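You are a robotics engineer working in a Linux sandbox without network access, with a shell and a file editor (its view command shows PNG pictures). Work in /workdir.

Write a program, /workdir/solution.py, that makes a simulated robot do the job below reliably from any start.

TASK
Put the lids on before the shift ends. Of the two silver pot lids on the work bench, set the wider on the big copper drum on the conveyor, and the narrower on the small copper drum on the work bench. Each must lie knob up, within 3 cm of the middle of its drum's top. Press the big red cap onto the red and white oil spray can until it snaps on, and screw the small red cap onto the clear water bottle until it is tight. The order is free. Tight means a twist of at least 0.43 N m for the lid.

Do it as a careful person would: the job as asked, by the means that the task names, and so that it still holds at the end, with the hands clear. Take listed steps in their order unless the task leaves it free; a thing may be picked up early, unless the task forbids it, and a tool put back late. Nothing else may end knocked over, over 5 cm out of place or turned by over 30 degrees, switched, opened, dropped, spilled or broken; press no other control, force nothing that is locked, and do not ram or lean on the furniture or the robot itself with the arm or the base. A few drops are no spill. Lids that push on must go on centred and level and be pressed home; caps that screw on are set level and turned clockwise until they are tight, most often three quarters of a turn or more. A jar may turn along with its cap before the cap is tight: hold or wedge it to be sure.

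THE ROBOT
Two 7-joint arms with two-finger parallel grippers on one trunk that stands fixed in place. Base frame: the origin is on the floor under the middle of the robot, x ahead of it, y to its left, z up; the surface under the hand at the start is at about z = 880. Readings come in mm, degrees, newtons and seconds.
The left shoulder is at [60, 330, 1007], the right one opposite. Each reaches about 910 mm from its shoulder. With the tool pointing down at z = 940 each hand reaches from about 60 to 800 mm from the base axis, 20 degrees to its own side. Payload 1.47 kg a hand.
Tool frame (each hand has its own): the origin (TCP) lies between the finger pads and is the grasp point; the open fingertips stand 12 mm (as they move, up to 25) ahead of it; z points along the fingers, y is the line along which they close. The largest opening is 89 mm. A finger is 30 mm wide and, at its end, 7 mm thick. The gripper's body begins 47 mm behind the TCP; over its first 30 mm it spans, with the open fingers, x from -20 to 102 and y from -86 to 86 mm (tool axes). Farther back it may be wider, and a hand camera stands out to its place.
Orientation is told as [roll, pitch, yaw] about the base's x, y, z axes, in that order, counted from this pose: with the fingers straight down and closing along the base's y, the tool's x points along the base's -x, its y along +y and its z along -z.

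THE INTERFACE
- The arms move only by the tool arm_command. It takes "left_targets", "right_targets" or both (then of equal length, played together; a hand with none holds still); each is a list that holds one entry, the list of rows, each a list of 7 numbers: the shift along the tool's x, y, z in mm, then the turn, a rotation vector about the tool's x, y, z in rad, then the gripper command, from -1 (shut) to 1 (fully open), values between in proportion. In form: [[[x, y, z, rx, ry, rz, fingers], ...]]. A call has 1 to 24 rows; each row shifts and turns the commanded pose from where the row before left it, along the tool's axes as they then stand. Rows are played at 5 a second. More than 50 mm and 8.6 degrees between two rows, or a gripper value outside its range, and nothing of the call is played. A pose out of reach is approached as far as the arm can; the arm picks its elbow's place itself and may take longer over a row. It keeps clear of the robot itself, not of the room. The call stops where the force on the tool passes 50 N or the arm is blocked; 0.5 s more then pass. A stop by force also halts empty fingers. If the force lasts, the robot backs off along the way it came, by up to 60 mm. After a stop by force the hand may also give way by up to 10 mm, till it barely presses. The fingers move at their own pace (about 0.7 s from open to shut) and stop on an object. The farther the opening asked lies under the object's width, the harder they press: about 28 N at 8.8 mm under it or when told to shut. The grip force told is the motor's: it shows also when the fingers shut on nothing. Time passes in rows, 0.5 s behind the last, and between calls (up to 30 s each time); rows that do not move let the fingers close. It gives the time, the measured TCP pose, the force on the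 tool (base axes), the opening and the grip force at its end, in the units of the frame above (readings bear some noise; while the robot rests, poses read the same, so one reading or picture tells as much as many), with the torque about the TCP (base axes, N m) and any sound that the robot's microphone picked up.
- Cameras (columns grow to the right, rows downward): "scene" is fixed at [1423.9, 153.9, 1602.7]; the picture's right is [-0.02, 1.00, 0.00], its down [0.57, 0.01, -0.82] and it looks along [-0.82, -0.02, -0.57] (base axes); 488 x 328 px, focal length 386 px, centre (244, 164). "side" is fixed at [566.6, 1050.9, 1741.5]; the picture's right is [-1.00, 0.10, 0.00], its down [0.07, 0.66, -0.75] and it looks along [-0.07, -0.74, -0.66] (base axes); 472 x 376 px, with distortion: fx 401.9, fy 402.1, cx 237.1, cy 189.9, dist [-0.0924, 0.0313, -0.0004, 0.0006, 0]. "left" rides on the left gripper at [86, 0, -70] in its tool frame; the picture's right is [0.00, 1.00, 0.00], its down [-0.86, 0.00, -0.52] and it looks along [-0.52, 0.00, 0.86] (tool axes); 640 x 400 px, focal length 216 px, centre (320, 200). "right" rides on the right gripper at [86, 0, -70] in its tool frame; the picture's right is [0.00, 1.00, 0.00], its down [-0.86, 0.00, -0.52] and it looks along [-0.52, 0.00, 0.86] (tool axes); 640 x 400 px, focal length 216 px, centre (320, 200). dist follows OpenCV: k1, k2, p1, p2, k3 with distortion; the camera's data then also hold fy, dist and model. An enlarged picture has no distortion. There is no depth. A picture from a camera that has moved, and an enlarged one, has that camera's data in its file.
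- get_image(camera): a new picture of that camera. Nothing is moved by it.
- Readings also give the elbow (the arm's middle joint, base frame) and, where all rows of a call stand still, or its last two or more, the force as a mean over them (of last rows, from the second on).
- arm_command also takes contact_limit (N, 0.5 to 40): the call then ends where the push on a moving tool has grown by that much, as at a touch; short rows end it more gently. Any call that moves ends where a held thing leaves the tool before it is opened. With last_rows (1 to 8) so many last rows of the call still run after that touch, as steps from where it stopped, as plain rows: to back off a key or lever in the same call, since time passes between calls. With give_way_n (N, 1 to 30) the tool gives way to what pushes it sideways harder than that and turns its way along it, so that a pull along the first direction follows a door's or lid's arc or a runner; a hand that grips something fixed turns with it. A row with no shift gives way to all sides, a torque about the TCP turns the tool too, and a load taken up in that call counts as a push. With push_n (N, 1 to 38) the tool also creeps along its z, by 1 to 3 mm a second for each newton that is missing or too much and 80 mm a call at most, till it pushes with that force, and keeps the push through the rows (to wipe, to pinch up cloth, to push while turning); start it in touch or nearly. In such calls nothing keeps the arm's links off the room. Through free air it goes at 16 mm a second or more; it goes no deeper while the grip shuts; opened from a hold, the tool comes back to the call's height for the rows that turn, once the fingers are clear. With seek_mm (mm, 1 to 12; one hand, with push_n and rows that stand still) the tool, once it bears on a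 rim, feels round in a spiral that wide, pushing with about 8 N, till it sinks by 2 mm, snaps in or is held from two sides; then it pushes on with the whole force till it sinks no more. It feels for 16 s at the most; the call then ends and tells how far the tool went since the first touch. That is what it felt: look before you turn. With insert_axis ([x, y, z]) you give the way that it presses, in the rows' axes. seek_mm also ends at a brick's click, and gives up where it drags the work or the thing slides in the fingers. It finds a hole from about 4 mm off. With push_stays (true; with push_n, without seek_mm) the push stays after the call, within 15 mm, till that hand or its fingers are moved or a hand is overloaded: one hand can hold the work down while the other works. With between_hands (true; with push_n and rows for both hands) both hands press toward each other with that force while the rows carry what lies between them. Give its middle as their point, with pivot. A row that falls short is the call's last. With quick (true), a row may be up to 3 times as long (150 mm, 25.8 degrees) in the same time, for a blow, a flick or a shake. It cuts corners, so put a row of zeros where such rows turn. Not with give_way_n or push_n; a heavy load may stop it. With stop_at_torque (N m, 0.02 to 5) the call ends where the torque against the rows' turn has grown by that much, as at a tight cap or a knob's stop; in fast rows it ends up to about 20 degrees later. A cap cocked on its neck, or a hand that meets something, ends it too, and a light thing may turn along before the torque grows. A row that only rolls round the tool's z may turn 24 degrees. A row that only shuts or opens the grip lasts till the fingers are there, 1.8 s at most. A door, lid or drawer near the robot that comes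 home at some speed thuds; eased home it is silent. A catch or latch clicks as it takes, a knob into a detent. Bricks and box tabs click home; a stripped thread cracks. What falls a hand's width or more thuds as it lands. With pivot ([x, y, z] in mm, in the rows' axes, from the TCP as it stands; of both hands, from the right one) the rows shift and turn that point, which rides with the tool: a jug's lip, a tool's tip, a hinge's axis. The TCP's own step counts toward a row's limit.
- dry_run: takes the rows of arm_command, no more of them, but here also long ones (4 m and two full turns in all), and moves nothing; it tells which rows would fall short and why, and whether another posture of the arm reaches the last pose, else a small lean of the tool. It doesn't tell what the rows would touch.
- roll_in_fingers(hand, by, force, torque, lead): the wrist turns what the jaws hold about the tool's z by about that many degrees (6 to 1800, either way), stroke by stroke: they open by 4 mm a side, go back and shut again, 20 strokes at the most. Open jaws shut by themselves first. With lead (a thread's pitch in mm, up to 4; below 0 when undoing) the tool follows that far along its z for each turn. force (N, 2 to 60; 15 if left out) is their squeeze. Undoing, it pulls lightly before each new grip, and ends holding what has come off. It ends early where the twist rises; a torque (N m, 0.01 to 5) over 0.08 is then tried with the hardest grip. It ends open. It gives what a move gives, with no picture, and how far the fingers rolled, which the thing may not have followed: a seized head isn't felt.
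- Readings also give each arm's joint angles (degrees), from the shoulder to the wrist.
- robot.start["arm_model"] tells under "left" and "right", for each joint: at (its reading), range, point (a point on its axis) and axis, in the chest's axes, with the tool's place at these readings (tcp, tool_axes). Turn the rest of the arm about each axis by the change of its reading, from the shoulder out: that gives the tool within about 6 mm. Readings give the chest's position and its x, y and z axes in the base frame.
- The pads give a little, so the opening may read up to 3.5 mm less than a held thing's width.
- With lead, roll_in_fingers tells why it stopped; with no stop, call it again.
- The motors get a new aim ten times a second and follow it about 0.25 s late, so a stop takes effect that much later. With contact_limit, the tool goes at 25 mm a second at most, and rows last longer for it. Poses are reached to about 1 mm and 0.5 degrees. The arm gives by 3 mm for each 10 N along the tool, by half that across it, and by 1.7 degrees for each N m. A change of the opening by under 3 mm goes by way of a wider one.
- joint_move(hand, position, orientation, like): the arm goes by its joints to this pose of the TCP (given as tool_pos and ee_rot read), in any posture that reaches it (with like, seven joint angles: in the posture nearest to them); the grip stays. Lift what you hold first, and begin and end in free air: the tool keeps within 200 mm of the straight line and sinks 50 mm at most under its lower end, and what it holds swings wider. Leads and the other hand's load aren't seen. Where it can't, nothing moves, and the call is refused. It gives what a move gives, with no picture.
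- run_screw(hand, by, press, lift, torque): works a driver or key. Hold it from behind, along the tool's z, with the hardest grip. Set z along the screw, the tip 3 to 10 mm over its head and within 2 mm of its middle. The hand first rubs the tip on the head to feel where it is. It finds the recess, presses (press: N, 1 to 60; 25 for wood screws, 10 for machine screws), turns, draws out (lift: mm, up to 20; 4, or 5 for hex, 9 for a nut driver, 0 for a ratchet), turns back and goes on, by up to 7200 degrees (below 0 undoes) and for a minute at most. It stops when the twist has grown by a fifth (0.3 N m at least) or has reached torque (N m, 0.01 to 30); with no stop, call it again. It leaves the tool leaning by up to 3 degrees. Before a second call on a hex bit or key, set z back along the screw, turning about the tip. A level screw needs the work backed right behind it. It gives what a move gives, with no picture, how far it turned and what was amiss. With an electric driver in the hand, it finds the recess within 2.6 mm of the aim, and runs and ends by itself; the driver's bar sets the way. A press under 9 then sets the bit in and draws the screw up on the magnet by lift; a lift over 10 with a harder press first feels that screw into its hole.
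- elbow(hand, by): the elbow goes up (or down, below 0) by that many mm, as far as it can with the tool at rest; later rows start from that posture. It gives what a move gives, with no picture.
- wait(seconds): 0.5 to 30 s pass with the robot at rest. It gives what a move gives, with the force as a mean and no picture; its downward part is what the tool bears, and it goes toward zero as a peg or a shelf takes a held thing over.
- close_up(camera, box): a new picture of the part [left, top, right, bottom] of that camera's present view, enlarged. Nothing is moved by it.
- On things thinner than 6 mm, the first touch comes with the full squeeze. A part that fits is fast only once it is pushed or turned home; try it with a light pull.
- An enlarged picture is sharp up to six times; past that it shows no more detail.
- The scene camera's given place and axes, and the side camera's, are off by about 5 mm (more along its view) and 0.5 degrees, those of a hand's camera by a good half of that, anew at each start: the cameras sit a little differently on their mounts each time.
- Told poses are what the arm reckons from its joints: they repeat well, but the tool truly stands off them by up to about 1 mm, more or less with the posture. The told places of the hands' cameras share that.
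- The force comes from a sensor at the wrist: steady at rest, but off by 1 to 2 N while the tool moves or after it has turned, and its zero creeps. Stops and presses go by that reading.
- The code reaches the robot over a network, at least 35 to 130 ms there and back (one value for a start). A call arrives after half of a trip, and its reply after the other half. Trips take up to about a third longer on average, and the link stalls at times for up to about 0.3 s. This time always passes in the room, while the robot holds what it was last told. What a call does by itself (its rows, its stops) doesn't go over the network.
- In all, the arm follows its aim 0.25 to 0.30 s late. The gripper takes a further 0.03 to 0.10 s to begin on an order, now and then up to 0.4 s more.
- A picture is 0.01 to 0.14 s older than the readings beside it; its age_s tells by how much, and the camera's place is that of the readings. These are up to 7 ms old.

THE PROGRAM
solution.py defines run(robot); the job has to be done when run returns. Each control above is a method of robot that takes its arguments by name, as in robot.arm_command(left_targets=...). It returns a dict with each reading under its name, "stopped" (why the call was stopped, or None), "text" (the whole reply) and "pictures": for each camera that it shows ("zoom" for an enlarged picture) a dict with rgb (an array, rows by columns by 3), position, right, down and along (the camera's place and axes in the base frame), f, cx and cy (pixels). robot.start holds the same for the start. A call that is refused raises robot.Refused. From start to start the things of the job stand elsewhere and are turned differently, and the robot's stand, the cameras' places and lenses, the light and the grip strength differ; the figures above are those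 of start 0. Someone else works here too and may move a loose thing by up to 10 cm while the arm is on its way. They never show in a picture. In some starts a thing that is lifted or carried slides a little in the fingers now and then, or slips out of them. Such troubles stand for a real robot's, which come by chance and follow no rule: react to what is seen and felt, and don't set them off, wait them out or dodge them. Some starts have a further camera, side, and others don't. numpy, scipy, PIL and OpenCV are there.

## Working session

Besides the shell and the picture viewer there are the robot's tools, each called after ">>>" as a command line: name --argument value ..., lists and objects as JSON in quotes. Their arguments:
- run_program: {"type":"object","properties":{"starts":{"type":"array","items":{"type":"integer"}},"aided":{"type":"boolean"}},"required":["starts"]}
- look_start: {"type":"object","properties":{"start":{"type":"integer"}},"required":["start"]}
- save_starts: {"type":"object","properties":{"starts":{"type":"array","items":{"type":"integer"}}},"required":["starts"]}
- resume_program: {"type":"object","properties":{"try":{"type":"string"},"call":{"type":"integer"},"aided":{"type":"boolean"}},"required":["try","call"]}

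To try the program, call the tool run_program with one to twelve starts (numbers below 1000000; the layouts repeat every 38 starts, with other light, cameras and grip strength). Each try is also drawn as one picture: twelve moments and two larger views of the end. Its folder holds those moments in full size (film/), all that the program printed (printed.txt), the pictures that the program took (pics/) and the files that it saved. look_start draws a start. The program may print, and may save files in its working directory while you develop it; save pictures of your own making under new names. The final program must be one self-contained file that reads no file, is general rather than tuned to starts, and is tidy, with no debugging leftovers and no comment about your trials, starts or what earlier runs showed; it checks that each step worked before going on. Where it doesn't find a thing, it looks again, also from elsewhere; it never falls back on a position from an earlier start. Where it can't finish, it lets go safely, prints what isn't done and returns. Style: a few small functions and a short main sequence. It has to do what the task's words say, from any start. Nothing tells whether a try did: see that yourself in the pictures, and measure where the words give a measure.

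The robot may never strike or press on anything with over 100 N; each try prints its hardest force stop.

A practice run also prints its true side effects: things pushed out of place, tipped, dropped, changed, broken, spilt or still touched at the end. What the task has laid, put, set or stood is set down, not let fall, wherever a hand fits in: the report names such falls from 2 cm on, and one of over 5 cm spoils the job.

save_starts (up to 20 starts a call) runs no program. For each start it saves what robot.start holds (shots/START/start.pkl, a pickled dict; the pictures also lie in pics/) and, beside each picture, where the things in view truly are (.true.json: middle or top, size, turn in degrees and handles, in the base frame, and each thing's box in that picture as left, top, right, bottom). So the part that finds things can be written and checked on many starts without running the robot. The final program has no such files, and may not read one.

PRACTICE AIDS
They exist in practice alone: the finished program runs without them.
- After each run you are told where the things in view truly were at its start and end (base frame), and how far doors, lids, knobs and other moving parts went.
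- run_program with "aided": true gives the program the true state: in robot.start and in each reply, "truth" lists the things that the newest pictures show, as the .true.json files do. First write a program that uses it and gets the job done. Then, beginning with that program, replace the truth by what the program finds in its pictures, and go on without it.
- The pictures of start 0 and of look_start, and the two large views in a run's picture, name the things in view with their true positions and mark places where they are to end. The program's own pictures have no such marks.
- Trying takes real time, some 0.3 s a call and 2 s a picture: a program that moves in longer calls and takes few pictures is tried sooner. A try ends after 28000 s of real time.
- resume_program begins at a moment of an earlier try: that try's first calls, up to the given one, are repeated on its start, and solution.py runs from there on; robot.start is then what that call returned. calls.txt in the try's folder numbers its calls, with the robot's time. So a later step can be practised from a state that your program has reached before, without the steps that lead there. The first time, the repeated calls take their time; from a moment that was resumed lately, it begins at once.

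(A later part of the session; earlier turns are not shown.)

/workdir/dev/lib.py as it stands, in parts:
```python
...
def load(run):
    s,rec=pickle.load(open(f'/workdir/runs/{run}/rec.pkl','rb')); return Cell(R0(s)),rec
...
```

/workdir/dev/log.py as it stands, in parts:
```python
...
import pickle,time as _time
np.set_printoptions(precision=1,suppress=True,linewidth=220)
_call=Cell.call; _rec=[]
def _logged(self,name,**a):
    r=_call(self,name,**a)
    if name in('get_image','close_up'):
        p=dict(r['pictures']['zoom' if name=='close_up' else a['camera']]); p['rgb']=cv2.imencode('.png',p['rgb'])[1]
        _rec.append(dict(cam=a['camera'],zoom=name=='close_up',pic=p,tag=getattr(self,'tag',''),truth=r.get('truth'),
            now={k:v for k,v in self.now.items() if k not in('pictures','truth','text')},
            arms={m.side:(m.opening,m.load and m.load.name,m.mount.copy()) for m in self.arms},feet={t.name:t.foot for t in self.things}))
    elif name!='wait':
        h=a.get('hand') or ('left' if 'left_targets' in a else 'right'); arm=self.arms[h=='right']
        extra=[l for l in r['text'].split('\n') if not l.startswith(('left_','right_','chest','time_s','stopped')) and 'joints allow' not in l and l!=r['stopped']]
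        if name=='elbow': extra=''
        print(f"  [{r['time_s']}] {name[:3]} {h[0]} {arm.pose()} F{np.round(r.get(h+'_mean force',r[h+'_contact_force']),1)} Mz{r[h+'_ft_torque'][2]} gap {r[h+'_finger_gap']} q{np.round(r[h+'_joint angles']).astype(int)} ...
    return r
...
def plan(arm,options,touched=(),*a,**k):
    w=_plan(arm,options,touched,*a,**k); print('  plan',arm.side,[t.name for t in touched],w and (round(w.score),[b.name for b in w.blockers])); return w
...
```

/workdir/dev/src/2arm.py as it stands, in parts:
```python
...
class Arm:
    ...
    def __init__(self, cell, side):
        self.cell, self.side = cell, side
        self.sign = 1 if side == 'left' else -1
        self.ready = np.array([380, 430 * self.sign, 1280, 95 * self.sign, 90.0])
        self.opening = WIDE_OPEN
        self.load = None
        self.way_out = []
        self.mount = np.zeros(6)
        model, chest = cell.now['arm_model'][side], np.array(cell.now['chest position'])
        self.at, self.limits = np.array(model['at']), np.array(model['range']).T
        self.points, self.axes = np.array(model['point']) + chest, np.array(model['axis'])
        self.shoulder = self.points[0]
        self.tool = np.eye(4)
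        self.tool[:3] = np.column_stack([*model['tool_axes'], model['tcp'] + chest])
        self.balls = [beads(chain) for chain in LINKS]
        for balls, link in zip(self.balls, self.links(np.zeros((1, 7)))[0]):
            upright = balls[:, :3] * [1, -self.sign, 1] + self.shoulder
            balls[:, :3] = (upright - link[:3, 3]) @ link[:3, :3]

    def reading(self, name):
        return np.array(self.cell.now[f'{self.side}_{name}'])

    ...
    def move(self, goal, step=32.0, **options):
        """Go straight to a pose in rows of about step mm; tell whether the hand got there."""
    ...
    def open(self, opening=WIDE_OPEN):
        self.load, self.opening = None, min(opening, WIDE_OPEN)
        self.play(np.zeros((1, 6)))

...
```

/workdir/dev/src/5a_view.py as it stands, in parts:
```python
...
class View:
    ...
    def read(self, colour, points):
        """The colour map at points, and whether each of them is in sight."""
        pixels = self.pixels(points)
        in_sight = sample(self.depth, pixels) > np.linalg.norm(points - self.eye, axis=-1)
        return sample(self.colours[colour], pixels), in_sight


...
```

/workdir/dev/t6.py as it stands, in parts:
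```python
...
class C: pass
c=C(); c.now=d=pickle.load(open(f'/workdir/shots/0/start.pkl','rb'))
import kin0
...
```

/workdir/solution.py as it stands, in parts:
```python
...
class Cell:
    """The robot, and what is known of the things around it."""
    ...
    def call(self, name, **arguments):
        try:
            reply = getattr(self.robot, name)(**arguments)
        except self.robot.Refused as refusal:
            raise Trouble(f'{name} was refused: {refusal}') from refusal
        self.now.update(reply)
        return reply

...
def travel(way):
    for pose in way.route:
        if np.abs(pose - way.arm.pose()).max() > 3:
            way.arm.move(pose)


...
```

>>> run_program --starts '[38,39,40,41,42,44,45,46,47,48,49,50]' --aided true

```text
start 38: the program ran to its end; ended at 30 s after 24 calls; force stops 0; side effects: none; picture: runs/014_start38/film.png
truly, at the start (base frame, mm): metal lid middle [587.0, 201.0, 911.0], turned -81.0 degrees; second copper drum top top [895.0, 4.0, 1024.0], turned -127.0 degrees; small pot lid middle [247.0, 512.0, 911.0], turned 134.0 degrees; drum small top top [560.0, 450.0, 1000.0], turned -130.0 degrees; penetrating oil can middle [421.0, 53.0, 961.0], turned -5.0 degrees; rinse water bottle middle [410.0, -113.0, 1001.0], turned 39.0 degrees; lid middle [550.0, -30.0, 891.0], turned -90.0 degrees; lid middle [330.0, 80.0, 903.0], turned -90.0 degrees
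truly, at the end (base frame, mm): metal lid middle [587.0, 201.0, 911.0], turned -81.0 degrees; second copper drum top top [895.0, 4.0, 1024.0], turned -127.0 degrees; small pot lid middle [247.0, 512.0, 911.0], turned 134.0 degrees; drum small top top [560.0, 450.0, 1000.0], turned -130.0 degrees; penetrating oil can middle [421.0, 53.0, 961.0], turned -5.0 degrees; rinse water bottle middle [410.0, -113.0, 1001.0], turned 39.0 degrees; small copper drum middle [560.0, 450.0, 940.0], turned -90.0 degrees
  plan left [] (79, [])
  [4.0] arm l [ 360.2  215.  1292.   -89.8   89.9] F[ 0.2  1.1 -0.1] Mz0.02 gap 88.8 q[ 34 -14  -9  74  -2 119 -66]   
  [7.2] arm l [ 470.2  229.7 1280.4   -0.2   90.1] F[ 0.3  1.3 -0.5] Mz0.02 gap 88.8 q[ 24   7 -12  54   2 119  12]   
  plan left [] (84, [])
  [10.7] arm l [ 424.8  329.6 1279.5   47.7   90.1] F[ 0.5  0.8 -0.1] Mz0.02 gap 88.8 q[ 18  -7 -16  70  -2 117  50]   
  [12.8] arm l [ 379.4  430.4 1280.5   94.8   90.2] F[ 0.1  0.7 -0.6] Mz0.02 gap 88.8 q[  8 -14 -19  76  -5 117  82]   
  [14.9] elb l [ 380.5  429.9 1280.2   94.7   90.1] F[ 0.8  0.6 -0.3] Mz0.02 gap 88.8 q[  8 -13 -19  76  -5 117  82] {'by': 200}  
  plan right [] (79, [])
  [18.3] arm r [ 465.9 -134.4 1256.7   90.    90. ] F[-0.4  0.2  0.1] Mz0.03 gap 88.8 q[ 21   9   6  56  -1 115 -64]   
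  [21.6] arm r [ 469.5 -230.2 1280.6   -0.1   89.9] F[-0.3  0.3  0.3] Mz0.04 gap 88.8 q[ 17   6  -4  55   1 119  14]   
  plan right [] (84, [])
  [25.1] arm r [ 424.3 -330.3 1280.3  -47.7   89.7] F[-0.6  0.1  0.3] Mz0.04 gap 88.8 q[ 10  -7  -9  70  -2 117  49]   
  [27.2] arm r [ 380.5 -430.  1279.9  -94.7   90.3] F[-0.1  0.1 -0.2] Mz0.02 gap 88.8 q[  0 -13 -13  76  -3 116  81]   
  [29.2] elb r [ 380.9 -429.8 1279.8  -94.5   90.2] F[-0.3  0.  -0.1] Mz0.03 gap 88.8 q[  0 -13 -13  76  -3 116  81] {'by': 200}  
real 42

start 39: the program ran to its end; ended at 31 s after 24 calls; force stops 0; side effects: none; picture: runs/014_start39/film.png
truly, at the start (base frame, mm): metal lid middle [633.0, 80.0, 911.0], turned -90.0 degrees; second copper drum top top [922.0, 166.0, 1024.0], turned -168.0 degrees; small pot lid middle [310.0, 305.0, 911.0], turned 88.0 degrees; drum small top top [565.0, 301.0, 1000.0], turned -126.0 degrees; penetrating oil can middle [396.0, 117.0, 961.0], turned 119.0 degrees; rinse water bottle middle [415.0, -224.0, 1001.0], turned -36.0 degrees; small copper drum middle [565.0, 301.0, 940.0], turned -86.0 degrees; lid middle [380.0, -20.0, 903.0], turned -90.0 degrees
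truly, at the end (base frame, mm): metal lid middle [633.0, 80.0, 911.0], turned -90.0 degrees; second copper drum top top [922.0, 166.0, 1024.0], turned -168.0 degrees; small pot lid middle [310.0, 305.0, 911.0], turned 88.0 degrees; drum small top top [565.0, 301.0, 1000.0], turned -126.0 degrees; penetrating oil can middle [396.0, 117.0, 961.0], turned 119.0 degrees; rinse water bottle middle [415.0, -224.0, 1001.0], turned -36.0 degrees; small copper drum middle [565.0, 301.0, 940.0], turned -86.0 degrees
  plan left [] (79, [])
  [4.4] arm l [ 433.   197.8 1277.1  -80.3   92.6] F[ 0.7 -0.5  0.4] Mz-0.01 gap 88.8 q[ 58   1 -37  62  -2 118 -61]   
  [7.5] arm l [ 470.   230.2 1279.6   -0.    90. ] F[ 0.5 -0.5  0.7] Mz0.0 gap 88.8 q[ 55   9 -51  54   8 120   8]   
  plan left [] (83, [])
  [11.3] arm l [ 413.1  345.3 1282.9   51.1   95.3] F[ 1.  -1.1  0.3] Mz-0.02 gap 88.8 q[ 53  -8 -50  67  -2 122  54]   
  [13.4] arm l [ 379.8  429.5 1280.    95.    90. ] F[ 0.7 -1.1  0.2] Mz-0.01 gap 88.8 q[ 42 -19 -40  76 -14 118  92]   
  [15.8] elb l [ 380.   429.5 1279.9   94.8   89.9] F[ 0.7 -1.1  0. ] Mz0.0 gap 88.8 q[ 26 -16 -31  76  -9 117  87] {'by': 200}  
  plan right [] (78, [])
  [19.2] arm r [ 419.9 -285.2 1258.    91.3   90.1] F[-0.3  0.6  2.6] Mz0.02 gap 88.8 q[ 40 -12 -26  78  -6 112 -79]   
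  [22.7] arm r [ 470.2 -229.8 1280.7    0.2   89.8] F[-0.1  1.1  3.9] Mz0.04 gap 88.8 q[ 34   7 -24  54   3 119  12]   
  plan right [] (84, [])
  [26.1] arm r [ 425.1 -329.9 1280.   -47.3   89.8] F[-0.1  1.   3. ] Mz0.04 gap 88.8 q[ 30  -8 -25  70  -4 116  51]   
  [28.3] arm r [ 379.4 -430.2 1280.4  -95.    90.2] F[0.  0.8 2.3] Mz0.03 gap 88.8 q[ 24 -15 -30  75  -8 118  86]   
  [30.4] elb r [ 379.5 -430.  1280.5  -94.8   90.1] F[-0.2  0.8  2.3] Mz0.02 gap 88.8 q[ 24 -15 -30  75  -8 118  86] {'by': 200}  
real 28

start 40: the program ran to its end; ended at 31 s after 24 calls; force stops 0; side effects: none; picture: runs/014_start40/film.png
truly, at the start (base frame, mm): metal lid middle [604.0, -40.0, 911.0], turned 169.0 degrees; second copper drum top top [930.0, -160.0, 1024.0], turned 69.0 degrees; small pot lid middle [330.0, 288.0, 911.0], turned -68.0 degrees; drum small top top [568.0, 248.0, 1000.0], turned 45.0 degrees; penetrating oil can middle [339.0, -17.0, 961.0], turned -175.0 degrees; rinse water bottle middle [412.0, -323.0, 1001.0], turned -127.0 degrees; small copper drum middle [568.0, 248.0, 940.0], turned 85.0 degrees; lid middle [600.0, -230.0, 891.0], turned -90.0 degrees; lid middle [380.0, -120.0, 903.0], turned -90.0 degrees
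truly, at the end (base frame, mm): metal lid middle [604.0, -40.0, 911.0], turned 169.0 degrees; second copper drum top top [930.0, -160.0, 1024.0], turned 69.0 degrees; small pot lid middle [330.0, 288.0, 911.0], turned -68.0 degrees; drum small top top [568.0, 248.0, 1000.0], turned 45.0 degrees; penetrating oil can middle [339.0, -17.0, 961.0], turned -175.0 degrees; rinse water bottle middle [412.0, -323.0, 1001.0], turned -127.0 degrees; small copper drum middle [568.0, 248.0, 940.0], turned 85.0 degrees; bolt middle [488.0, 550.0, 889.0], turned -90.0 degrees; sanding block middle [570.0, 470.0, 895.0], turned -10.0 degrees
  plan left [] (78, [])
  [4.1] arm l [ 425.1  162.8 1257.6  -89.9   89.9] F[-0.1 -0.2  0. ] Mz0.0 gap 88.7 q[ 24  -3   0  70   0 112 -65]   
  [7.4] arm l [ 470.4  229.7 1279.3    0.2   89.9] F[0.2 0.1 0.4] Mz0.0 gap 88.7 q[ 18   6  -5  55   1 119  14]   
  plan left [] (84, [])
  [10.9] arm l [ 425.5  330.6 1279.3   47.5   90.1] F[0.3 0.1 0.3] Mz-0.01 gap 88.7 q[ 12  -7 -10  70  -1 117  49]   
  [12.9] arm l [ 380.2  430.4 1280.6   94.9   90. ] F[-0.3  0.   0. ] Mz0.0 gap 88.7 q[  2 -13 -14  76  -4 117  81]   
  [15.0] elb l [ 380.3  430.1 1280.7   94.8   90. ] F[-0.3 -0.3  0.2] Mz-0.01 gap 88.7 q[  2 -13 -14  76  -4 117  81] {'by': 200}  
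  plan right [] (79, [])
  [18.5] arm r [ 473.4 -285.9 1258.7   91.3   90.2] F[ 0.3  0.3 -0.2] Mz0.01 gap 88.7 q[ 76   1 -71  66   1 113 -86]   
  [21.9] arm r [ 470.4 -229.9 1278.9    0.2   90. ] F[ 0.4  0.3 -0.2] Mz0.01 gap 88.7 q[ 71  20 -87  54  24 123  -2]   
  plan right [] (84, [])
  [25.8] arm r [ 423.9 -338.7 1284.7  -60.3   89.8] F[ 0.1  0.3 -0.2] Mz0.01 gap 88.7 q[  83   26 -121   67   26  124   35]   
  [27.4] arm r [ 380.1 -430.3 1280.8  -95.5   89.8] F[ 0.2  0.4 -0.2] Mz0.01 gap 88.7 q[  75   30 -131   74   27  124   50]   
  [30.4] elb r [ 379.8 -430.3 1280.5  -95.4   89.7] F[ 0.3  0.1 -0.3] Mz0.0 gap 88.7 q[ 138   13 -162   76    4  117   73] {'by': 200}  
real 51

start 41: the program ran to its end; ended at 30 s after 24 calls; force stops 0; side effects: none; picture: runs/014_start41/film.png
truly, at the start (base frame, mm): metal lid middle [630.0, -36.0, 911.0], turned -90.0 degrees; second copper drum top top [939.0, -163.0, 1024.0], turned 38.0 degrees; small pot lid middle [354.0, 271.0, 911.0], turned -163.0 degrees; drum small top top [610.0, 200.0, 1000.0], turned -130.0 degrees; penetrating oil can middle [268.0, 43.0, 961.0], turned 153.0 degrees; rinse water bottle middle [409.0, -355.0, 1001.0], turned -101.0 degrees; lid middle [380.0, -170.0, 903.0], turned -90.0 degrees; small copper drum middle [610.0, 200.0, 940.0], turned -90.0 degrees
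truly, at the end (base frame, mm): metal lid middle [630.0, -36.0, 911.0], turned -90.0 degrees; second copper drum top top [939.0, -163.0, 1024.0], turned 38.0 degrees; small pot lid middle [354.0, 271.0, 911.0], turned -163.0 degrees; drum small top top [610.0, 200.0, 1000.0], turned -130.0 degrees; penetrating oil can middle [268.0, 43.0, 961.0], turned 153.0 degrees; rinse water bottle middle [409.0, -355.0, 1001.0], turned -101.0 degrees; bolt middle [488.0, 500.0, 889.0], turned -90.0 degrees; sanding block middle [570.0, 420.0, 895.0], turned -10.0 degrees; bolt middle [488.0, 590.0, 889.0], turned -83.0 degrees
  plan left [] (79, [])
  [4.0] arm l [ 393.2  142.4 1256.8  -90.    89.7] F[ 0.1 -0.3  0.4] Mz0.0 gap 89.0 q[ 30  -7   0  75   0 112 -61]   
  [7.4] arm l [ 469.6  229.9 1280.5   -0.    90.1] F[ 0.2 -0.4 -0.1] Mz-0.01 gap 89.0 q[ 20   7  -7  54   1 120  13]   
  plan left [] (84, [])
  [10.9] arm l [ 425.1  329.8 1280.4   47.4   89.9] F[ 0.3 -0.5 -0.2] Mz-0.01 gap 89.0 q[ 14  -7 -12  70  -2 117  49]   
  [12.9] arm l [ 379.5  430.3 1279.    95.3   90.1] F[-0.2  0.  -0.2] Mz-0.01 gap 89.0 q[  4 -14 -16  76  -4 116  82]   
  [15.0] elb l [ 379.8  430.2 1279.1   95.1   90.1] F[ 0.1 -0.1  0. ] Mz-0.01 gap 89.0 q[  4 -13 -16  76  -4 116  82] {'by': 200}  
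  plan right [] (79, [])
  [18.5] arm r [ 373.3 -196.9 1294.4   89.9   89.8] F[0.1 0.9 0.8] Mz-0.02 gap 89.0 q[ 29  -9  -5  70  -1 120 -66]   
  [21.7] arm r [ 469.7 -230.  1280.6    0.1   90. ] F[-0.1  1.   1. ] Mz-0.03 gap 89.0 q[ 21   7  -8  54   1 119  13]   
  plan right [] (84, [])
  [25.2] arm r [ 424.2 -329.3 1280.1  -47.6   89.9] F[0.  1.  0.9] Mz-0.03 gap 89.0 q[ 15  -8 -13  71  -2 116  49]   
  [27.3] arm r [ 380.1 -430.9 1281.8  -94.8   89.9] F[0.  0.4 0.8] Mz-0.02 gap 89.0 q[  5 -13 -16  75  -4 117  82]   
  [29.4] elb r [ 380.2 -430.1 1281.6  -94.9   89.8] F[0.1 0.7 0.7] Mz-0.01 gap 89.0 q[  5 -13 -16  75  -4 117  82] {'by': 200}  
real 38

start 42: the program ran to its end; ended at 29 s after 24 calls; force stops 0; side effects: none; picture: runs/014_start42/film.png
truly, at the start (base frame, mm): metal lid middle [633.0, -70.0, 911.0], turned -90.0 degrees; second copper drum top top [953.0, -244.0, 1024.0], turned -60.0 degrees; small pot lid middle [333.0, 163.0, 911.0], turned -31.0 degrees; drum small top top [610.0, 200.0, 1000.0], turned -130.0 degrees; penetrating oil can middle [348.0, -26.0, 961.0], turned 146.0 degrees; rinse water bottle middle [478.0, -262.0, 1001.0], turned 92.0 degrees; small copper drum middle [610.0, 200.0, 940.0], turned -90.0 degrees; lid middle [380.0, -170.0, 903.0], turned -90.0 degrees
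truly, at the end (base frame, mm): metal lid middle [633.0, -70.0, 911.0], turned -90.0 degrees; second copper drum top top [953.0, -244.0, 1024.0], turned -60.0 degrees; small pot lid middle [333.0, 163.0, 911.0], turned -31.0 degrees; drum small top top [610.0, 200.0, 1000.0], turned -130.0 degrees; penetrating oil can middle [348.0, -26.0, 961.0], turned 146.0 degrees; rinse water bottle middle [478.0, -262.0, 1001.0], turned 92.0 degrees; bolt middle [488.0, 500.0, 889.0], turned -90.0 degrees; sanding block middle [570.0, 420.0, 895.0], turned -10.0 degrees; bolt middle [488.0, 590.0, 889.0], turned -83.0 degrees
  plan left [] (78, [])
  [3.7] arm l [ 464.7  141.3 1257.5  -89.9   89.7] F[-0.2 -0.1 -0.2] Mz-0.01 gap 88.8 q[ 20   8   6  58  -1 114 -64]   
  [6.9] arm l [ 470.8  229.6 1280.7    0.1   89.9] F[-0.1  0.   0.1] Mz-0.01 gap 88.8 q[ 16   7  -2  54   0 119  14]   
  plan left [] (84, [])
  [10.2] arm l [ 424.9  330.2 1280.4   47.8   90.1] F[-0.2 -0.1 -0.2] Mz0.01 gap 88.8 q[  9  -7  -8  70  -1 117  49]   
  [12.2] arm l [ 380.9  430.7 1281.2   94.8   90. ] F[-0.2  0.1  0. ] Mz-0.01 gap 88.8 q[  0 -13 -13  76  -3 117  81]   
  [14.2] elb l [ 381.   430.3 1281.3   94.6   90. ] F[-0.1  0.1  0. ] Mz0.0 gap 88.8 q[  0 -13 -13  76  -3 117  80] {'by': 200}  
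  plan right [] (79, [])
  [17.6] arm r [ 419.3 -223.8 1295.6   92.3   94.9] F[-0.2 -0.4 -0.1] Mz0.02 gap 88.8 q[ 59   0 -39  59  -6 122 -75]   
  [21.0] arm r [ 469.7 -230.2 1280.1    0.3   90. ] F[-0.3 -0.2 -0.1] Mz0.02 gap 88.8 q[ 56   9 -52  54   8 120   8]   
  plan right [] (83, [])
  [24.5] arm r [ 413.9 -352.2 1280.5  -52.8   91.5] F[-0.2 -0.1  0.2] Mz0.01 gap 88.8 q[ 57 -14 -47  71 -10 118  59]   
  [26.5] arm r [ 379.8 -430.3 1279.8  -95.4   89.7] F[ 0.1 -0.6  0. ] Mz0.01 gap 88.8 q[ 45 -20 -41  76 -15 119  94]   
  [28.8] elb r [ 380.  -430.3 1279.8  -95.3   89.7] F[-0.2 -0.3  0. ] Mz0.01 gap 88.8 q[ 27 -16 -31  76 -10 117  88] {'by': 200}  
real 44

start 44: the program ran to its end; ended at 30 s after 24 calls; force stops 0; side effects: none; picture: runs/014_start44/film.png
truly, at the start (base frame, mm): metal lid middle [591.0, 25.0, 911.0], turned 148.0 degrees; second copper drum top top [918.0, -128.0, 1024.0], turned -154.0 degrees; small pot lid middle [319.0, 99.0, 911.0], turned 114.0 degrees; drum small top top [610.0, 300.0, 1000.0], turned -130.0 degrees; penetrating oil can middle [368.0, -174.0, 961.0], turned 160.0 degrees; rinse water bottle middle [259.0, -96.0, 1001.0], turned 123.0 degrees; lid middle [380.0, -70.0, 903.0], turned -90.0 degrees; lid middle [600.0, -180.0, 891.0], turned -90.0 degrees
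truly, at the end (base frame, mm): metal lid middle [591.0, 25.0, 911.0], turned 148.0 degrees; second copper drum top top [918.0, -128.0, 1024.0], turned -154.0 degrees; small pot lid middle [319.0, 99.0, 911.0], turned 114.0 degrees; drum small top top [610.0, 300.0, 1000.0], turned -130.0 degrees; penetrating oil can middle [368.0, -174.0, 961.0], turned 160.0 degrees; rinse water bottle middle [259.0, -96.0, 1001.0], turned 123.0 degrees; small copper drum middle [610.0, 300.0, 940.0], turned -90.0 degrees; sanding block middle [570.0, 520.0, 895.0], turned -10.0 degrees; bolt middle [488.0, 600.0, 889.0], turned -90.0 degrees
  plan left [] (79, [])
  [4.0] arm l [ 391.4  150.4 1257.3  -90.1   89.7] F[ 0.2  0.3 -0.2] Mz-0.02 gap 88.8 q[ 24  -8   3  76   1 112 -62]   
  [7.2] arm l [ 470.6  229.9 1280.     0.1   90. ] F[ 0.3  0.2 -0.2] Mz-0.02 gap 88.8 q[ 16   7  -2  54   0 119  14]   
  plan left [] (84, [])
  [10.7] arm l [ 424.9  330.  1280.7   47.3   90.1] F[ 0.3  0.2 -0.4] Mz-0.01 gap 88.8 q[  9  -7  -8  70  -1 117  48]   
  [12.9] arm l [ 379.6  429.6 1280.4   95.3   89.5] F[ 0.3  0.4 -0.2] Mz-0.01 gap 88.8 q[ -1 -13 -12  76  -4 117  81]   
  [14.9] elb l [ 379.8  429.3 1280.5   95.2   89.5] F[0.4 0.2 0.1] Mz0.0 gap 88.8 q[ -1 -13 -12  76  -4 117  81] {'by': 200}  
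  plan right [] (79, [])
  [18.4] arm r [ 416.1 -190.5 1271.2   88.9   92. ] F[ 3.  -3.8  2.1] Mz-0.04 gap 88.8 q[ 51  -4 -25  68  -4 116 -65]   
  [21.6] arm r [ 469.8 -229.8 1280.9   -0.    90. ] F[ 3.9 -5.4  3.3] Mz-0.02 gap 88.8 q[ 40   8 -32  54   4 120  11]   
  plan right [] (84, [])
  [25.2] arm r [ 414.7 -352.4 1280.1  -53.1   91.5] F[ 3.7 -4.8  2.6] Mz-0.02 gap 88.8 q[ 42 -11 -37  71  -6 118  56]   
  [27.1] arm r [ 379.1 -430.2 1281.3  -95.1   89.7] F[ 2.7 -3.3  2.4] Mz-0.02 gap 88.8 q[ 31 -16 -34  75 -11 118  88]   
  [29.1] elb r [ 379.3 -430.3 1281.   -95.    89.6] F[ 3.  -3.6  2.2] Mz-0.02 gap 88.8 q[ 31 -16 -34  75 -11 118  88] {'by': 200}  
real 31

start 45: the program ran to its end; ended at 31 s after 24 calls; force stops 0; side effects: none; picture: runs/014_start45/film.png
truly, at the start (base frame, mm): metal lid middle [500.0, -17.0, 911.0], turned 128.0 degrees; second copper drum top top [921.0, -142.0, 1024.0], turned 125.0 degrees; small pot lid middle [247.0, 124.0, 911.0], turned 150.0 degrees; drum small top top [498.0, 250.0, 1000.0], turned -38.0 degrees; penetrating oil can middle [213.0, -39.0, 961.0], turned -56.0 degrees; rinse water bottle middle [211.0, -198.0, 1001.0], turned 142.0 degrees; small copper drum middle [498.0, 250.0, 940.0], turned 2.0 degrees; lid middle [330.0, -120.0, 903.0], turned -90.0 degrees
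truly, at the end (base frame, mm): metal lid middle [500.0, -17.0, 911.0], turned 128.0 degrees; second copper drum top top [921.0, -142.0, 1024.0], turned 125.0 degrees; small pot lid middle [247.0, 124.0, 911.0], turned 150.0 degrees; drum small top top [498.0, 250.0, 1000.0], turned -38.0 degrees; penetrating oil can middle [213.0, -39.0, 961.0], turned -56.0 degrees; rinse water bottle middle [211.0, -198.0, 1001.0], turned 142.0 degrees; small copper drum middle [498.0, 250.0, 940.0], turned 2.0 degrees; sanding block middle [520.0, 470.0, 895.0], turned -10.0 degrees; bolt middle [438.0, 550.0, 889.0], turned -90.0 degrees
  plan left [] (79, [])
  [4.2] arm l [ 389.8  156.7 1268.2  -90.    89.9] F[-0.2  0.7 -0.7] Mz0.0 gap 88.8 q[ 26  -7   2  73   0 114 -63]   
  [7.6] arm l [ 470.5  230.4 1279.7    0.1   90.2] F[ 0.2  0.7 -1.3] Mz0.0 gap 88.8 q[ 17   7  -4  54   0 120  13]   
  plan left [] (84, [])
  [11.1] arm l [ 424.7  330.4 1280.1   47.5   90. ] F[-0.4  0.6 -1. ] Mz0.0 gap 88.8 q[ 10  -7  -9  70  -1 116  48]   
  [13.2] arm l [ 380.4  429.9 1280.1   95.2   89.8] F[-0.5  0.6 -0.6] Mz-0.01 gap 88.8 q[  0 -13 -13  76  -3 117  81]   
  [15.4] elb l [ 380.4  429.7 1280.3   95.    89.8] F[ 0.   0.6 -0.7] Mz0.0 gap 88.8 q[  0 -13 -13  76  -4 117  81] {'by': 200}  
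  plan right [] (79, [])
  [19.1] arm r [ 413.2 -238.  1290.6   91.4   90. ] F[-0.4  0.  -0.3] Mz-0.01 gap 88.8 q[ 45  -5 -27  66  -3 119 -74]   
  [22.6] arm r [ 470.1 -230.2 1279.3   -0.    89.9] F[-1.  -0.4  0. ] Mz0.0 gap 88.8 q[ 38   7 -29  55   3 119  11]   
  plan right [] (84, [])
  [26.3] arm r [ 414.  -352.5 1280.3  -53.    91.1] F[-0.5 -0.5 -0.3] Mz0.0 gap 88.8 q[ 38 -10 -34  71  -5 118  55]   
  [28.4] arm r [ 380.7 -430.4 1280.   -95.3   90.3] F[-0.5 -0.3 -0.1] Mz0.0 gap 88.8 q[ 28 -16 -32  76  -9 117  88]   
  [30.6] elb r [ 380.7 -430.3 1280.1  -95.2   90.2] F[-0.4 -0.2  0. ] Mz0.0 gap 88.8 q[ 28 -16 -32  76  -9 117  88] {'by': 200}  
real 42

start 46: the program ran to its end; ended at 30 s after 24 calls; force stops 0; side effects: none; picture: runs/014_start46/film.png
truly, at the start (base frame, mm): metal lid middle [535.0, 24.0, 911.0], turned 49.0 degrees; second copper drum top top [868.0, -107.0, 1024.0], turned 87.0 degrees; small pot lid middle [320.0, 246.0, 911.0], turned 93.0 degrees; drum small top top [542.0, 295.0, 1000.0], turned -33.0 degrees; penetrating oil can middle [211.0, 51.0, 961.0], turned -77.0 degrees; rinse water bottle middle [176.0, -343.0, 1003.0], turned -77.0 degrees; small copper drum middle [542.0, 295.0, 940.0], turned 7.0 degrees; lid middle [330.0, -70.0, 903.0], turned -90.0 degrees; lid middle [550.0, -180.0, 891.0], turned -90.0 degrees
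truly, at the end (base frame, mm): metal lid middle [535.0, 24.0, 911.0], turned 49.0 degrees; second copper drum top top [868.0, -107.0, 1024.0], turned 87.0 degrees; small pot lid middle [320.0, 246.0, 911.0], turned 93.0 degrees; drum small top top [542.0, 295.0, 1000.0], turned -33.0 degrees; penetrating oil can middle [211.0, 51.0, 961.0], turned -77.0 degrees; rinse water bottle middle [176.0, -343.0, 1003.0], turned -77.0 degrees; small copper drum middle [542.0, 295.0, 940.0], turned 7.0 degrees; sanding block middle [520.0, 520.0, 895.0], turned -10.0 degrees; bolt middle [438.0, 600.0, 889.0], turned -90.0 degrees
  plan left [] (79, [])
  [4.5] arm l [ 438.   184.6 1276.   -80.5   92.8] F[-0.4  0.  -0.2] Mz-0.1 gap 88.9 q[ 55   3 -35  60  -1 119 -61]   
  [7.5] arm l [ 470.3  229.7 1279.4   -0.1   90.3] F[-0.8 -0.3 -0.1] Mz-0.12 gap 88.9 q[ 53   9 -50  54   9 120   8]   
  plan left [] (83, [])
  [11.1] arm l [ 413.3  345.1 1283.9   51.4   94.9] F[-0.2 -0.1 -0.7] Mz-0.1 gap 88.9 q[ 52  -8 -49  66  -2 122  54]   
  [13.2] arm l [ 380.1  429.9 1279.6   94.6   90.1] F[-0.2 -0.1 -0.5] Mz-0.08 gap 88.9 q[ 42 -19 -40  76 -14 118  92]   
  [15.5] elb l [ 379.9  429.6 1279.8   95.    90.1] F[-0.5 -0.2 -0.5] Mz-0.08 gap 88.9 q[ 23 -15 -29  76  -8 117  86] {'by': 200}  
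  plan right [] (72, [])
  [19.9] arm r [ 434.6 -277.1 1292.6  -58.    94.8] F[-0.8  0.9  0. ] Mz-0.01 gap 88.9 q[ -4   1   9  58   5 123  66]   
  [22.4] arm r [ 469.7 -231.  1280.4   -0.3   90.2] F[-1.   0.5 -0.1] Mz0.0 gap 88.9 q[  1   7  15  54  -2 119  15]   
  plan right [] (84, [])
  [25.8] arm r [ 425.3 -330.1 1280.4  -47.6   89.9] F[-0.7  0.4 -0.7] Mz-0.01 gap 88.9 q[ -8  -7   6  70   1 116  47]   
  [27.8] arm r [ 380.1 -430.5 1280.5  -94.9   89.9] F[-0.2  0.4 -0.2] Mz-0.01 gap 88.9 q[-17 -12   0  76   0 117  78]   
  [29.9] elb r [ 380.2 -430.2 1280.3  -94.7   89.9] F[-0.3  0.5 -0.3] Mz-0.01 gap 88.9 q[-17 -12   0  76   0 117  77] {'by': 200}  
real 54

start 47: the program ran to its end; ended at 29 s after 24 calls; force stops 0; side effects: none; picture: runs/014_start47/film.png
truly, at the start (base frame, mm): metal lid middle [664.0, 84.0, 911.0], turned 93.0 degrees; second copper drum top top [922.0, 224.0, 1024.0], turned 79.0 degrees; small pot lid middle [349.0, 463.0, 911.0], turned 94.0 degrees; drum small top top [633.0, 322.0, 1000.0], turned 45.0 degrees; penetrating oil can middle [379.0, -122.0, 961.0], turned -149.0 degrees; rinse water bottle middle [491.0, -332.0, 1001.0], turned -129.0 degrees; lid middle [430.0, -20.0, 903.0], turned -90.0 degrees
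truly, at the end (base frame, mm): metal lid middle [664.0, 84.0, 911.0], turned 93.0 degrees; second copper drum top top [922.0, 224.0, 1024.0], turned 79.0 degrees; small pot lid middle [349.0, 463.0, 911.0], turned 94.0 degrees; drum small top top [633.0, 322.0, 1000.0], turned 45.0 degrees; penetrating oil can middle [379.0, -122.0, 961.0], turned -149.0 degrees; rinse water bottle middle [491.0, -332.0, 1001.0], turned -129.0 degrees; small copper drum middle [633.0, 322.0, 940.0], turned 85.0 degrees
  plan left [] (79, [])
  [3.8] arm l [ 375.8  191.5 1283.3  -89.9   90.3] F[ 0.5 -0.1 -3.3] Mz-0.02 gap 88.8 q[ 33 -10  -7  73  -2 117 -65]   
  [7.1] arm l [ 469.8  230.5 1280.5   -0.1   90.2] F[ 0.9 -1.2 -4.3] Mz-0.01 gap 88.8 q[ 23   7 -11  54   2 120  12]   
  plan left [] (84, [])
  [10.5] arm l [ 424.7  329.8 1280.    47.5   89.9] F[ 0.8 -0.9 -3.6] Mz-0.02 gap 88.8 q[ 18  -7 -15  70  -2 116  49]   
  [12.5] arm l [ 380.7  430.  1280.2   94.9   90.1] F[ 0.7 -0.5 -2.5] Mz0.0 gap 88.8 q[ 11 -14 -21  76  -5 117  83]   
  [14.5] elb l [ 380.8  429.9 1280.4   94.8   90. ] F[ 0.6 -0.2 -2.8] Mz0.0 gap 88.8 q[ 11 -14 -21  76  -5 117  83] {'by': 200}  
  plan right [] (79, [])
  [18.0] arm r [ 382.6 -177.6 1278.3   90.2   90. ] F[-0.7 -0.8 -1.3] Mz0.01 gap 88.8 q[ 28  -9  -2  72   0 116 -64]   
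  [21.2] arm r [ 469.3 -230.  1279.6   -0.2   89.9] F[-1.4 -1.7 -1.9] Mz0.02 gap 88.8 q[ 20   6  -7  55   1 119  13]   
  plan right [] (84, [])
  [24.6] arm r [ 424.4 -330.9 1279.1  -47.9   90. ] F[-0.9 -1.3 -1.6] Mz0.02 gap 88.8 q[ 13  -8 -11  71  -1 116  49]   
  [26.6] arm r [ 380.6 -429.9 1280.   -94.9   90.1] F[-0.9 -0.7 -1.4] Mz0.02 gap 88.8 q[  3 -13 -15  76  -4 117  82]   
  [28.6] elb r [ 380.7 -429.5 1280.2  -94.7   90. ] F[-0.7 -0.8 -1.3] Mz0.02 gap 88.8 q[  3 -13 -15  76  -4 117  81] {'by': 200}  
real 47

start 48: the program ran to its end; ended at 28 s after 24 calls; force stops 0; side effects: none; picture: runs/014_start48/film.png
truly, at the start (base frame, mm): metal lid middle [515.0, 117.0, 911.0], turned -95.0 degrees; second copper drum top top [878.0, -32.0, 1024.0], turned -54.0 degrees; small pot lid middle [282.0, 475.0, 911.0], turned -53.0 degrees; drum small top top [509.0, 348.0, 1000.0], turned 141.0 degrees; penetrating oil can middle [224.0, 113.0, 961.0], turned 145.0 degrees; rinse water bottle middle [270.0, -153.0, 1001.0], turned -71.0 degrees; small copper drum middle [509.0, 348.0, 940.0], turned -179.0 degrees; lid middle [330.0, -20.0, 903.0], turned -90.0 degrees
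truly, at the end (base frame, mm): metal lid middle [515.0, 117.0, 911.0], turned -95.0 degrees; second copper drum top top [878.0, -32.0, 1024.0], turned -54.0 degrees; small pot lid middle [282.0, 475.0, 911.0], turned -53.0 degrees; drum small top top [509.0, 348.0, 1000.0], turned 141.0 degrees; penetrating oil can middle [224.0, 113.0, 961.0], turned 145.0 degrees; rinse water bottle middle [270.0, -153.0, 1001.0], turned -71.0 degrees; small copper drum middle [509.0, 348.0, 940.0], turned -179.0 degrees; sanding block middle [520.0, 570.0, 895.0], turned -10.0 degrees
  plan left [] (79, [])
  [4.1] arm l [ 419.4  221.2 1275.9  -80.7   93. ] F[ 1.9  1.7 -1.1] Mz0.02 gap 88.8 q[ 40  -4 -19  68  -4 118 -62]   
  [7.1] arm l [ 470.   229.7 1279.6    0.1   90.2] F[ 2.7  2.3 -1.2] Mz-0.01 gap 88.8 q[ 33   7 -23  54   3 119  12]   
  plan left [] (84, [])
  [10.3] arm l [ 424.8  330.7 1279.7   47.5   90.2] F[ 2.7  2.1 -1. ] Mz-0.01 gap 88.8 q[ 29  -8 -25  70  -3 116  51]   
  [12.5] arm l [ 378.9  429.8 1281.1   95.4   89.6] F[ 1.8  1.  -0.5] Mz0.0 gap 88.8 q[ 23 -15 -29  76  -9 118  87]   
  [14.4] elb l [ 379.3  429.3 1281.2   95.3   89.6] F[ 2.1  1.5 -0.6] Mz0.0 gap 88.8 q[ 24 -15 -29  75  -9 118  87] {'by': 200}  
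  plan right [] (79, [])
  [17.8] arm r [ 393.9 -139.  1277.9   89.9   89.8] F[ 1.2  0.3 -4.1] Mz0.02 gap 88.8 q[ 29  -3   0  67   0 116 -60]   
  [21.0] arm r [ 470.1 -229.9 1280.3   -0.2   90. ] F[ 1.9  0.6 -5.8] Mz0.02 gap 88.8 q[ 20   6  -7  54   1 119  13]   
  plan right [] (84, [])
  [24.3] arm r [ 424.8 -329.8 1280.3  -47.4   90. ] F[ 1.6  0.2 -5.5] Mz0.02 gap 88.8 q[ 14  -7 -12  70  -2 117  49]   
  [26.3] arm r [ 379.6 -430.2 1280.9  -95.1   90. ] F[ 1.   0.4 -3.9] Mz0.02 gap 88.8 q[  4 -13 -16  76  -4 117  82]   
  [28.2] elb r [ 379.9 -429.8 1280.8  -94.9   89.9] F[ 1.4  0.2 -4. ] Mz0.02 gap 88.8 q[  4 -13 -16  76  -4 117  82] {'by': 200}  
real 28

start 49: the program ran to its end; ended at 30 s after 25 calls; force stops 0; side effects: none; picture: runs/014_start49/film.png
truly, at the start (base frame, mm): metal lid middle [583.0, 30.0, 911.0], turned -90.0 degrees; second copper drum top top [922.0, -89.0, 1024.0], turned 135.0 degrees; small pot lid middle [263.0, 273.0, 911.0], turned 42.0 degrees; drum small top top [543.0, 269.0, 1000.0], turned -59.0 degrees; penetrating oil can middle [421.0, -29.0, 961.0], turned 55.0 degrees; rinse water bottle middle [242.0, -255.0, 1001.0], turned -58.0 degrees; small copper drum middle [543.0, 269.0, 940.0], turned -19.0 degrees; lid middle [330.0, -70.0, 903.0], turned -90.0 degrees; lid middle [550.0, -180.0, 891.0], turned -90.0 degrees
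truly, at the end (base frame, mm): metal lid middle [583.0, 30.0, 911.0], turned -90.0 degrees; second copper drum top top [922.0, -89.0, 1024.0], turned 135.0 degrees; small pot lid middle [263.0, 273.0, 911.0], turned 42.0 degrees; drum small top top [543.0, 269.0, 1000.0], turned -59.0 degrees; penetrating oil can middle [421.0, -29.0, 961.0], turned 55.0 degrees; rinse water bottle middle [242.0, -255.0, 1001.0], turned -58.0 degrees; small copper drum middle [543.0, 269.0, 940.0], turned -19.0 degrees; sanding block middle [520.0, 520.0, 895.0], turned -10.0 degrees; bolt middle [438.0, 600.0, 889.0], turned -90.0 degrees
  plan left [] (79, [])
  [3.8] arm l [ 422.8  169.9 1256.7  -90.    89.8] F[ 0.1  0.2 -1.4] Mz0.04 gap 88.7 q[ 31  -4  -7  72   0 112 -66]   
  [6.9] arm l [ 470.7  230.  1279.7    0.1   89.9] F[ 0.4  0.5 -2.2] Mz0.04 gap 88.7 q[ 24   6 -12  55   1 119  13]   
  plan left [] (84, [])
  [10.2] arm l [ 425.4  330.4 1280.2   47.5   90.4] F[ 0.7  0.3 -2. ] Mz0.03 gap 88.7 q[ 18  -6 -16  70  -2 117  49]   
  [12.2] arm l [ 380.2  429.4 1280.3   95.2   89.8] F[ 0.3 -0.1 -1.3] Mz0.02 gap 88.7 q[ 12 -14 -21  76  -6 116  84]   
  [14.2] elb l [ 380.   429.7 1280.8   95.1   89.7] F[ 0.   0.3 -1.3] Mz0.03 gap 88.7 q[ 12 -14 -21  76  -6 117  84] {'by': 200}  
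  plan right [] (78, [])
  [15.2] arm r [ 429.8 -329.9 1238.1  179.9   90. ] F[ 0.2 -0.3 -0.3] Mz0.0 gap 88.7 q[  80  -27  -52   82  -23  114 -158]   
  [19.7] arm r [ 497.6 -306.3 1276.8   44.2   94.9] F[ 0.2 -0.2 -1.1] Mz0.01 gap 88.7 q[ 35  26 -65  36  25 131 -55]   
  [21.7] arm r [ 469.5 -229.8 1279.8    0.    90.2] F[-0.2 -0.2 -0.7] Mz0.02 gap 88.7 q[ 70  19 -84  53  23 123  -1]   
  plan right [] (84, [])
  [25.4] arm r [ 425.2 -338.7 1285.1  -60.4   89.9] F[-0.2  0.1 -0.7] Mz0.02 gap 88.7 q[  85   24 -120   67   25  123   37]   
  [27.0] arm r [ 379.7 -430.8 1279.8  -95.    90.2] F[-0.2 -0.3 -0.3] Mz0.01 gap 88.7 q[  77   29 -132   74   26  123   51]   
  [29.2] elb r [ 379.8 -431.2 1280.   -94.9   90.1] F[ 0.  -0.6 -0.3] Mz0.02 gap 88.7 q[ 100   20 -139   75   15  119   62] {'by': 200}  
real 29

start 50: the program ran to its end; ended at 29 s after 24 calls; force stops 0; side effects: none; picture: runs/014_start50/film.png
truly, at the start (base frame, mm): metal lid middle [583.0, 91.0, 911.0], turned 51.0 degrees; second copper drum top top [911.0, -129.0, 1024.0], turned 134.0 degrees; small pot lid middle [393.0, 413.0, 911.0], turned -162.0 degrees; drum small top top [610.0, 350.0, 1000.0], turned -130.0 degrees; penetrating oil can middle [417.0, -159.0, 961.0], turned -91.0 degrees; rinse water bottle middle [456.0, -268.0, 1001.0], turned 36.0 degrees; lid middle [380.0, -20.0, 903.0], turned -90.0 degrees; small copper drum middle [610.0, 350.0, 940.0], turned -90.0 degrees; lid middle [600.0, -130.0, 891.0], turned -90.0 degrees
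truly, at the end (base frame, mm): metal lid middle [583.0, 91.0, 911.0], turned 51.0 degrees; second copper drum top top [911.0, -129.0, 1024.0], turned 134.0 degrees; small pot lid middle [393.0, 413.0, 911.0], turned -162.0 degrees; drum small top top [610.0, 350.0, 1000.0], turned -130.0 degrees; penetrating oil can middle [417.0, -159.0, 961.0], turned -91.0 degrees; rinse water bottle middle [456.0, -268.0, 1001.0], turned 36.0 degrees; small copper drum middle [610.0, 350.0, 940.0], turned -90.0 degrees
  plan left [] (79, [])
  [3.6] arm l [ 419.2  180.6 1257.   -90.    89.8] F[ 0.4  1.1 -1. ] Mz-0.09 gap 88.8 q[ 35  -6 -11  74  -1 112 -66]   
  [6.9] arm l [ 470.3  229.7 1280.8   -0.2   90.1] F[ 0.9  1.1 -1.5] Mz-0.12 gap 88.8 q[ 27   7 -15  54   2 120  12]   
  plan left [] (84, [])
  [10.1] arm l [ 424.8  330.  1280.1   47.4   90.2] F[ 1.1  0.8 -1.3] Mz-0.11 gap 88.8 q[ 22  -7 -18  70  -2 117  50]   
  [12.2] arm l [ 380.4  429.6 1280.1   95.2   90. ] F[ 1.1  0.3 -1. ] Mz-0.07 gap 88.8 q[ 15 -14 -24  76  -6 117  84]   
  [14.2] elb l [ 380.2  429.8 1280.1   95.1   89.9] F[ 0.7  0.5 -1.2] Mz-0.08 gap 88.8 q[ 15 -14 -24  76  -6 117  84] {'by': 200}  
  plan right [] (79, [])
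  [17.5] arm r [ 424.2 -220.9 1258.5   91.1   90.3] F[ 3.7  0.4 -5.4] Mz-0.12 gap 88.8 q[ 53  -8 -31  74  -5 113 -70]   
  [20.9] arm r [ 469.6 -229.8 1280.1    0.1   89.7] F[ 5.3  0.1 -7.1] Mz-0.16 gap 88.8 q[ 43   7 -34  55   4 119  11]   
  plan right [] (84, [])
  [24.2] arm r [ 415.2 -352.2 1280.6  -52.9   91.3] F[ 5.   0.2 -6.6] Mz-0.11 gap 88.8 q[ 44 -10 -39  70  -6 118  56]   
  [26.2] arm r [ 379.6 -430.8 1280.1  -95.1   90.3] F[ 3.6  0.4 -4.7] Mz-0.1 gap 88.8 q[ 35 -18 -36  76 -11 118  90]   
  [28.7] elb r [ 380.  -430.5 1279.9  -94.9   90.3] F[ 4.2 -0.3 -5.1] Mz-0.11 gap 88.8 q[ -4 -13 -11  76  -2 116  80] {'by': 200}  
real 27
```

```bash
cd /workdir/dev; python3 - <<'E'
import re
s=open('log.py').read()
s=s.replace("np.set_printoptions(precision=1","_print=print; _lf=open('log.txt','w')\ndef print(*a,**k):\n    _print(*a,file=_lf,flush=True)\n    if not str(a[0]).startswith((' ','==')): _print(*a)\nnp.set_printoptions(precision=1")
s=s.replace(",m.mount.copy())",")")
open('log.py','w').write(s)
s=open('src/2arm.py').read().replace("        self.mount = np.zeros(6)\n","")
open('src/2arm.py','w').write(s)
import pickle
d=pickle.load(open('/workdir/shots/0/start.pkl','rb')); print(d['arm_model']['left']['range'],d['arm_model']['right']['range'])
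E
cat > collect.py <<'E'
def run(robot):
    cell=Cell(robot); cell.tag='start'
    for cam in robot.start['pictures']: cell.call('get_image',camera=cam)
    for arm in cell.arms:
        pose=arm.pose()
        if pose[2]<1200: arm.move(np.r_[pose[:2],1250,pose[3:]])
    for arm in cell.arms:
        for tag,p in(('mid',np.array([470,230*arm.sign,1280,0,90.])),('ready',arm.ready)):
            cell.tag=tag
            travel(plan(arm,[[p]]) or plan(arm,[[p]],margin=-20)); cell.call('wait',seconds=0.5)
            if tag=='mid': cell.call('get_image',camera=arm.side)
        q=arm.reading('joint angles'); t=cell.now['time_s']
        try: r=cell.call('joint_move',hand=arm.side,position=arm.reading('tool_pos').tolist(),orientation=arm.reading('ee_rot').tolist(),like=[0,-13,-13,76,-3,117,81]); print(q.round(),arm.reading('joint angles').round(),round(r['time_s']-t,1),r['stopped'])
        except Trouble as e: print(q,e)
    for cam in robot.start['pictures']: cell.call('get_image',camera=cam)
E
cat src/[0-4]*.py src/6*.py collect.py log.py > ../solution.py; python3 -m py_compile ../solution.py
```

```text
[[-175.0, 175.0], [-116.0, 118.0], [-175.0, 175.0], [-3.0, 181.0], [-175.0, 175.0], [-95.0, 178.0], [-175.0, 175.0]] [[-175.0, 175.0], [-116.0, 118.0], [-175.0, 175.0], [-3.0, 181.0], [-175.0, 175.0], [-95.0, 178.0], [-175.0, 175.0]]
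```

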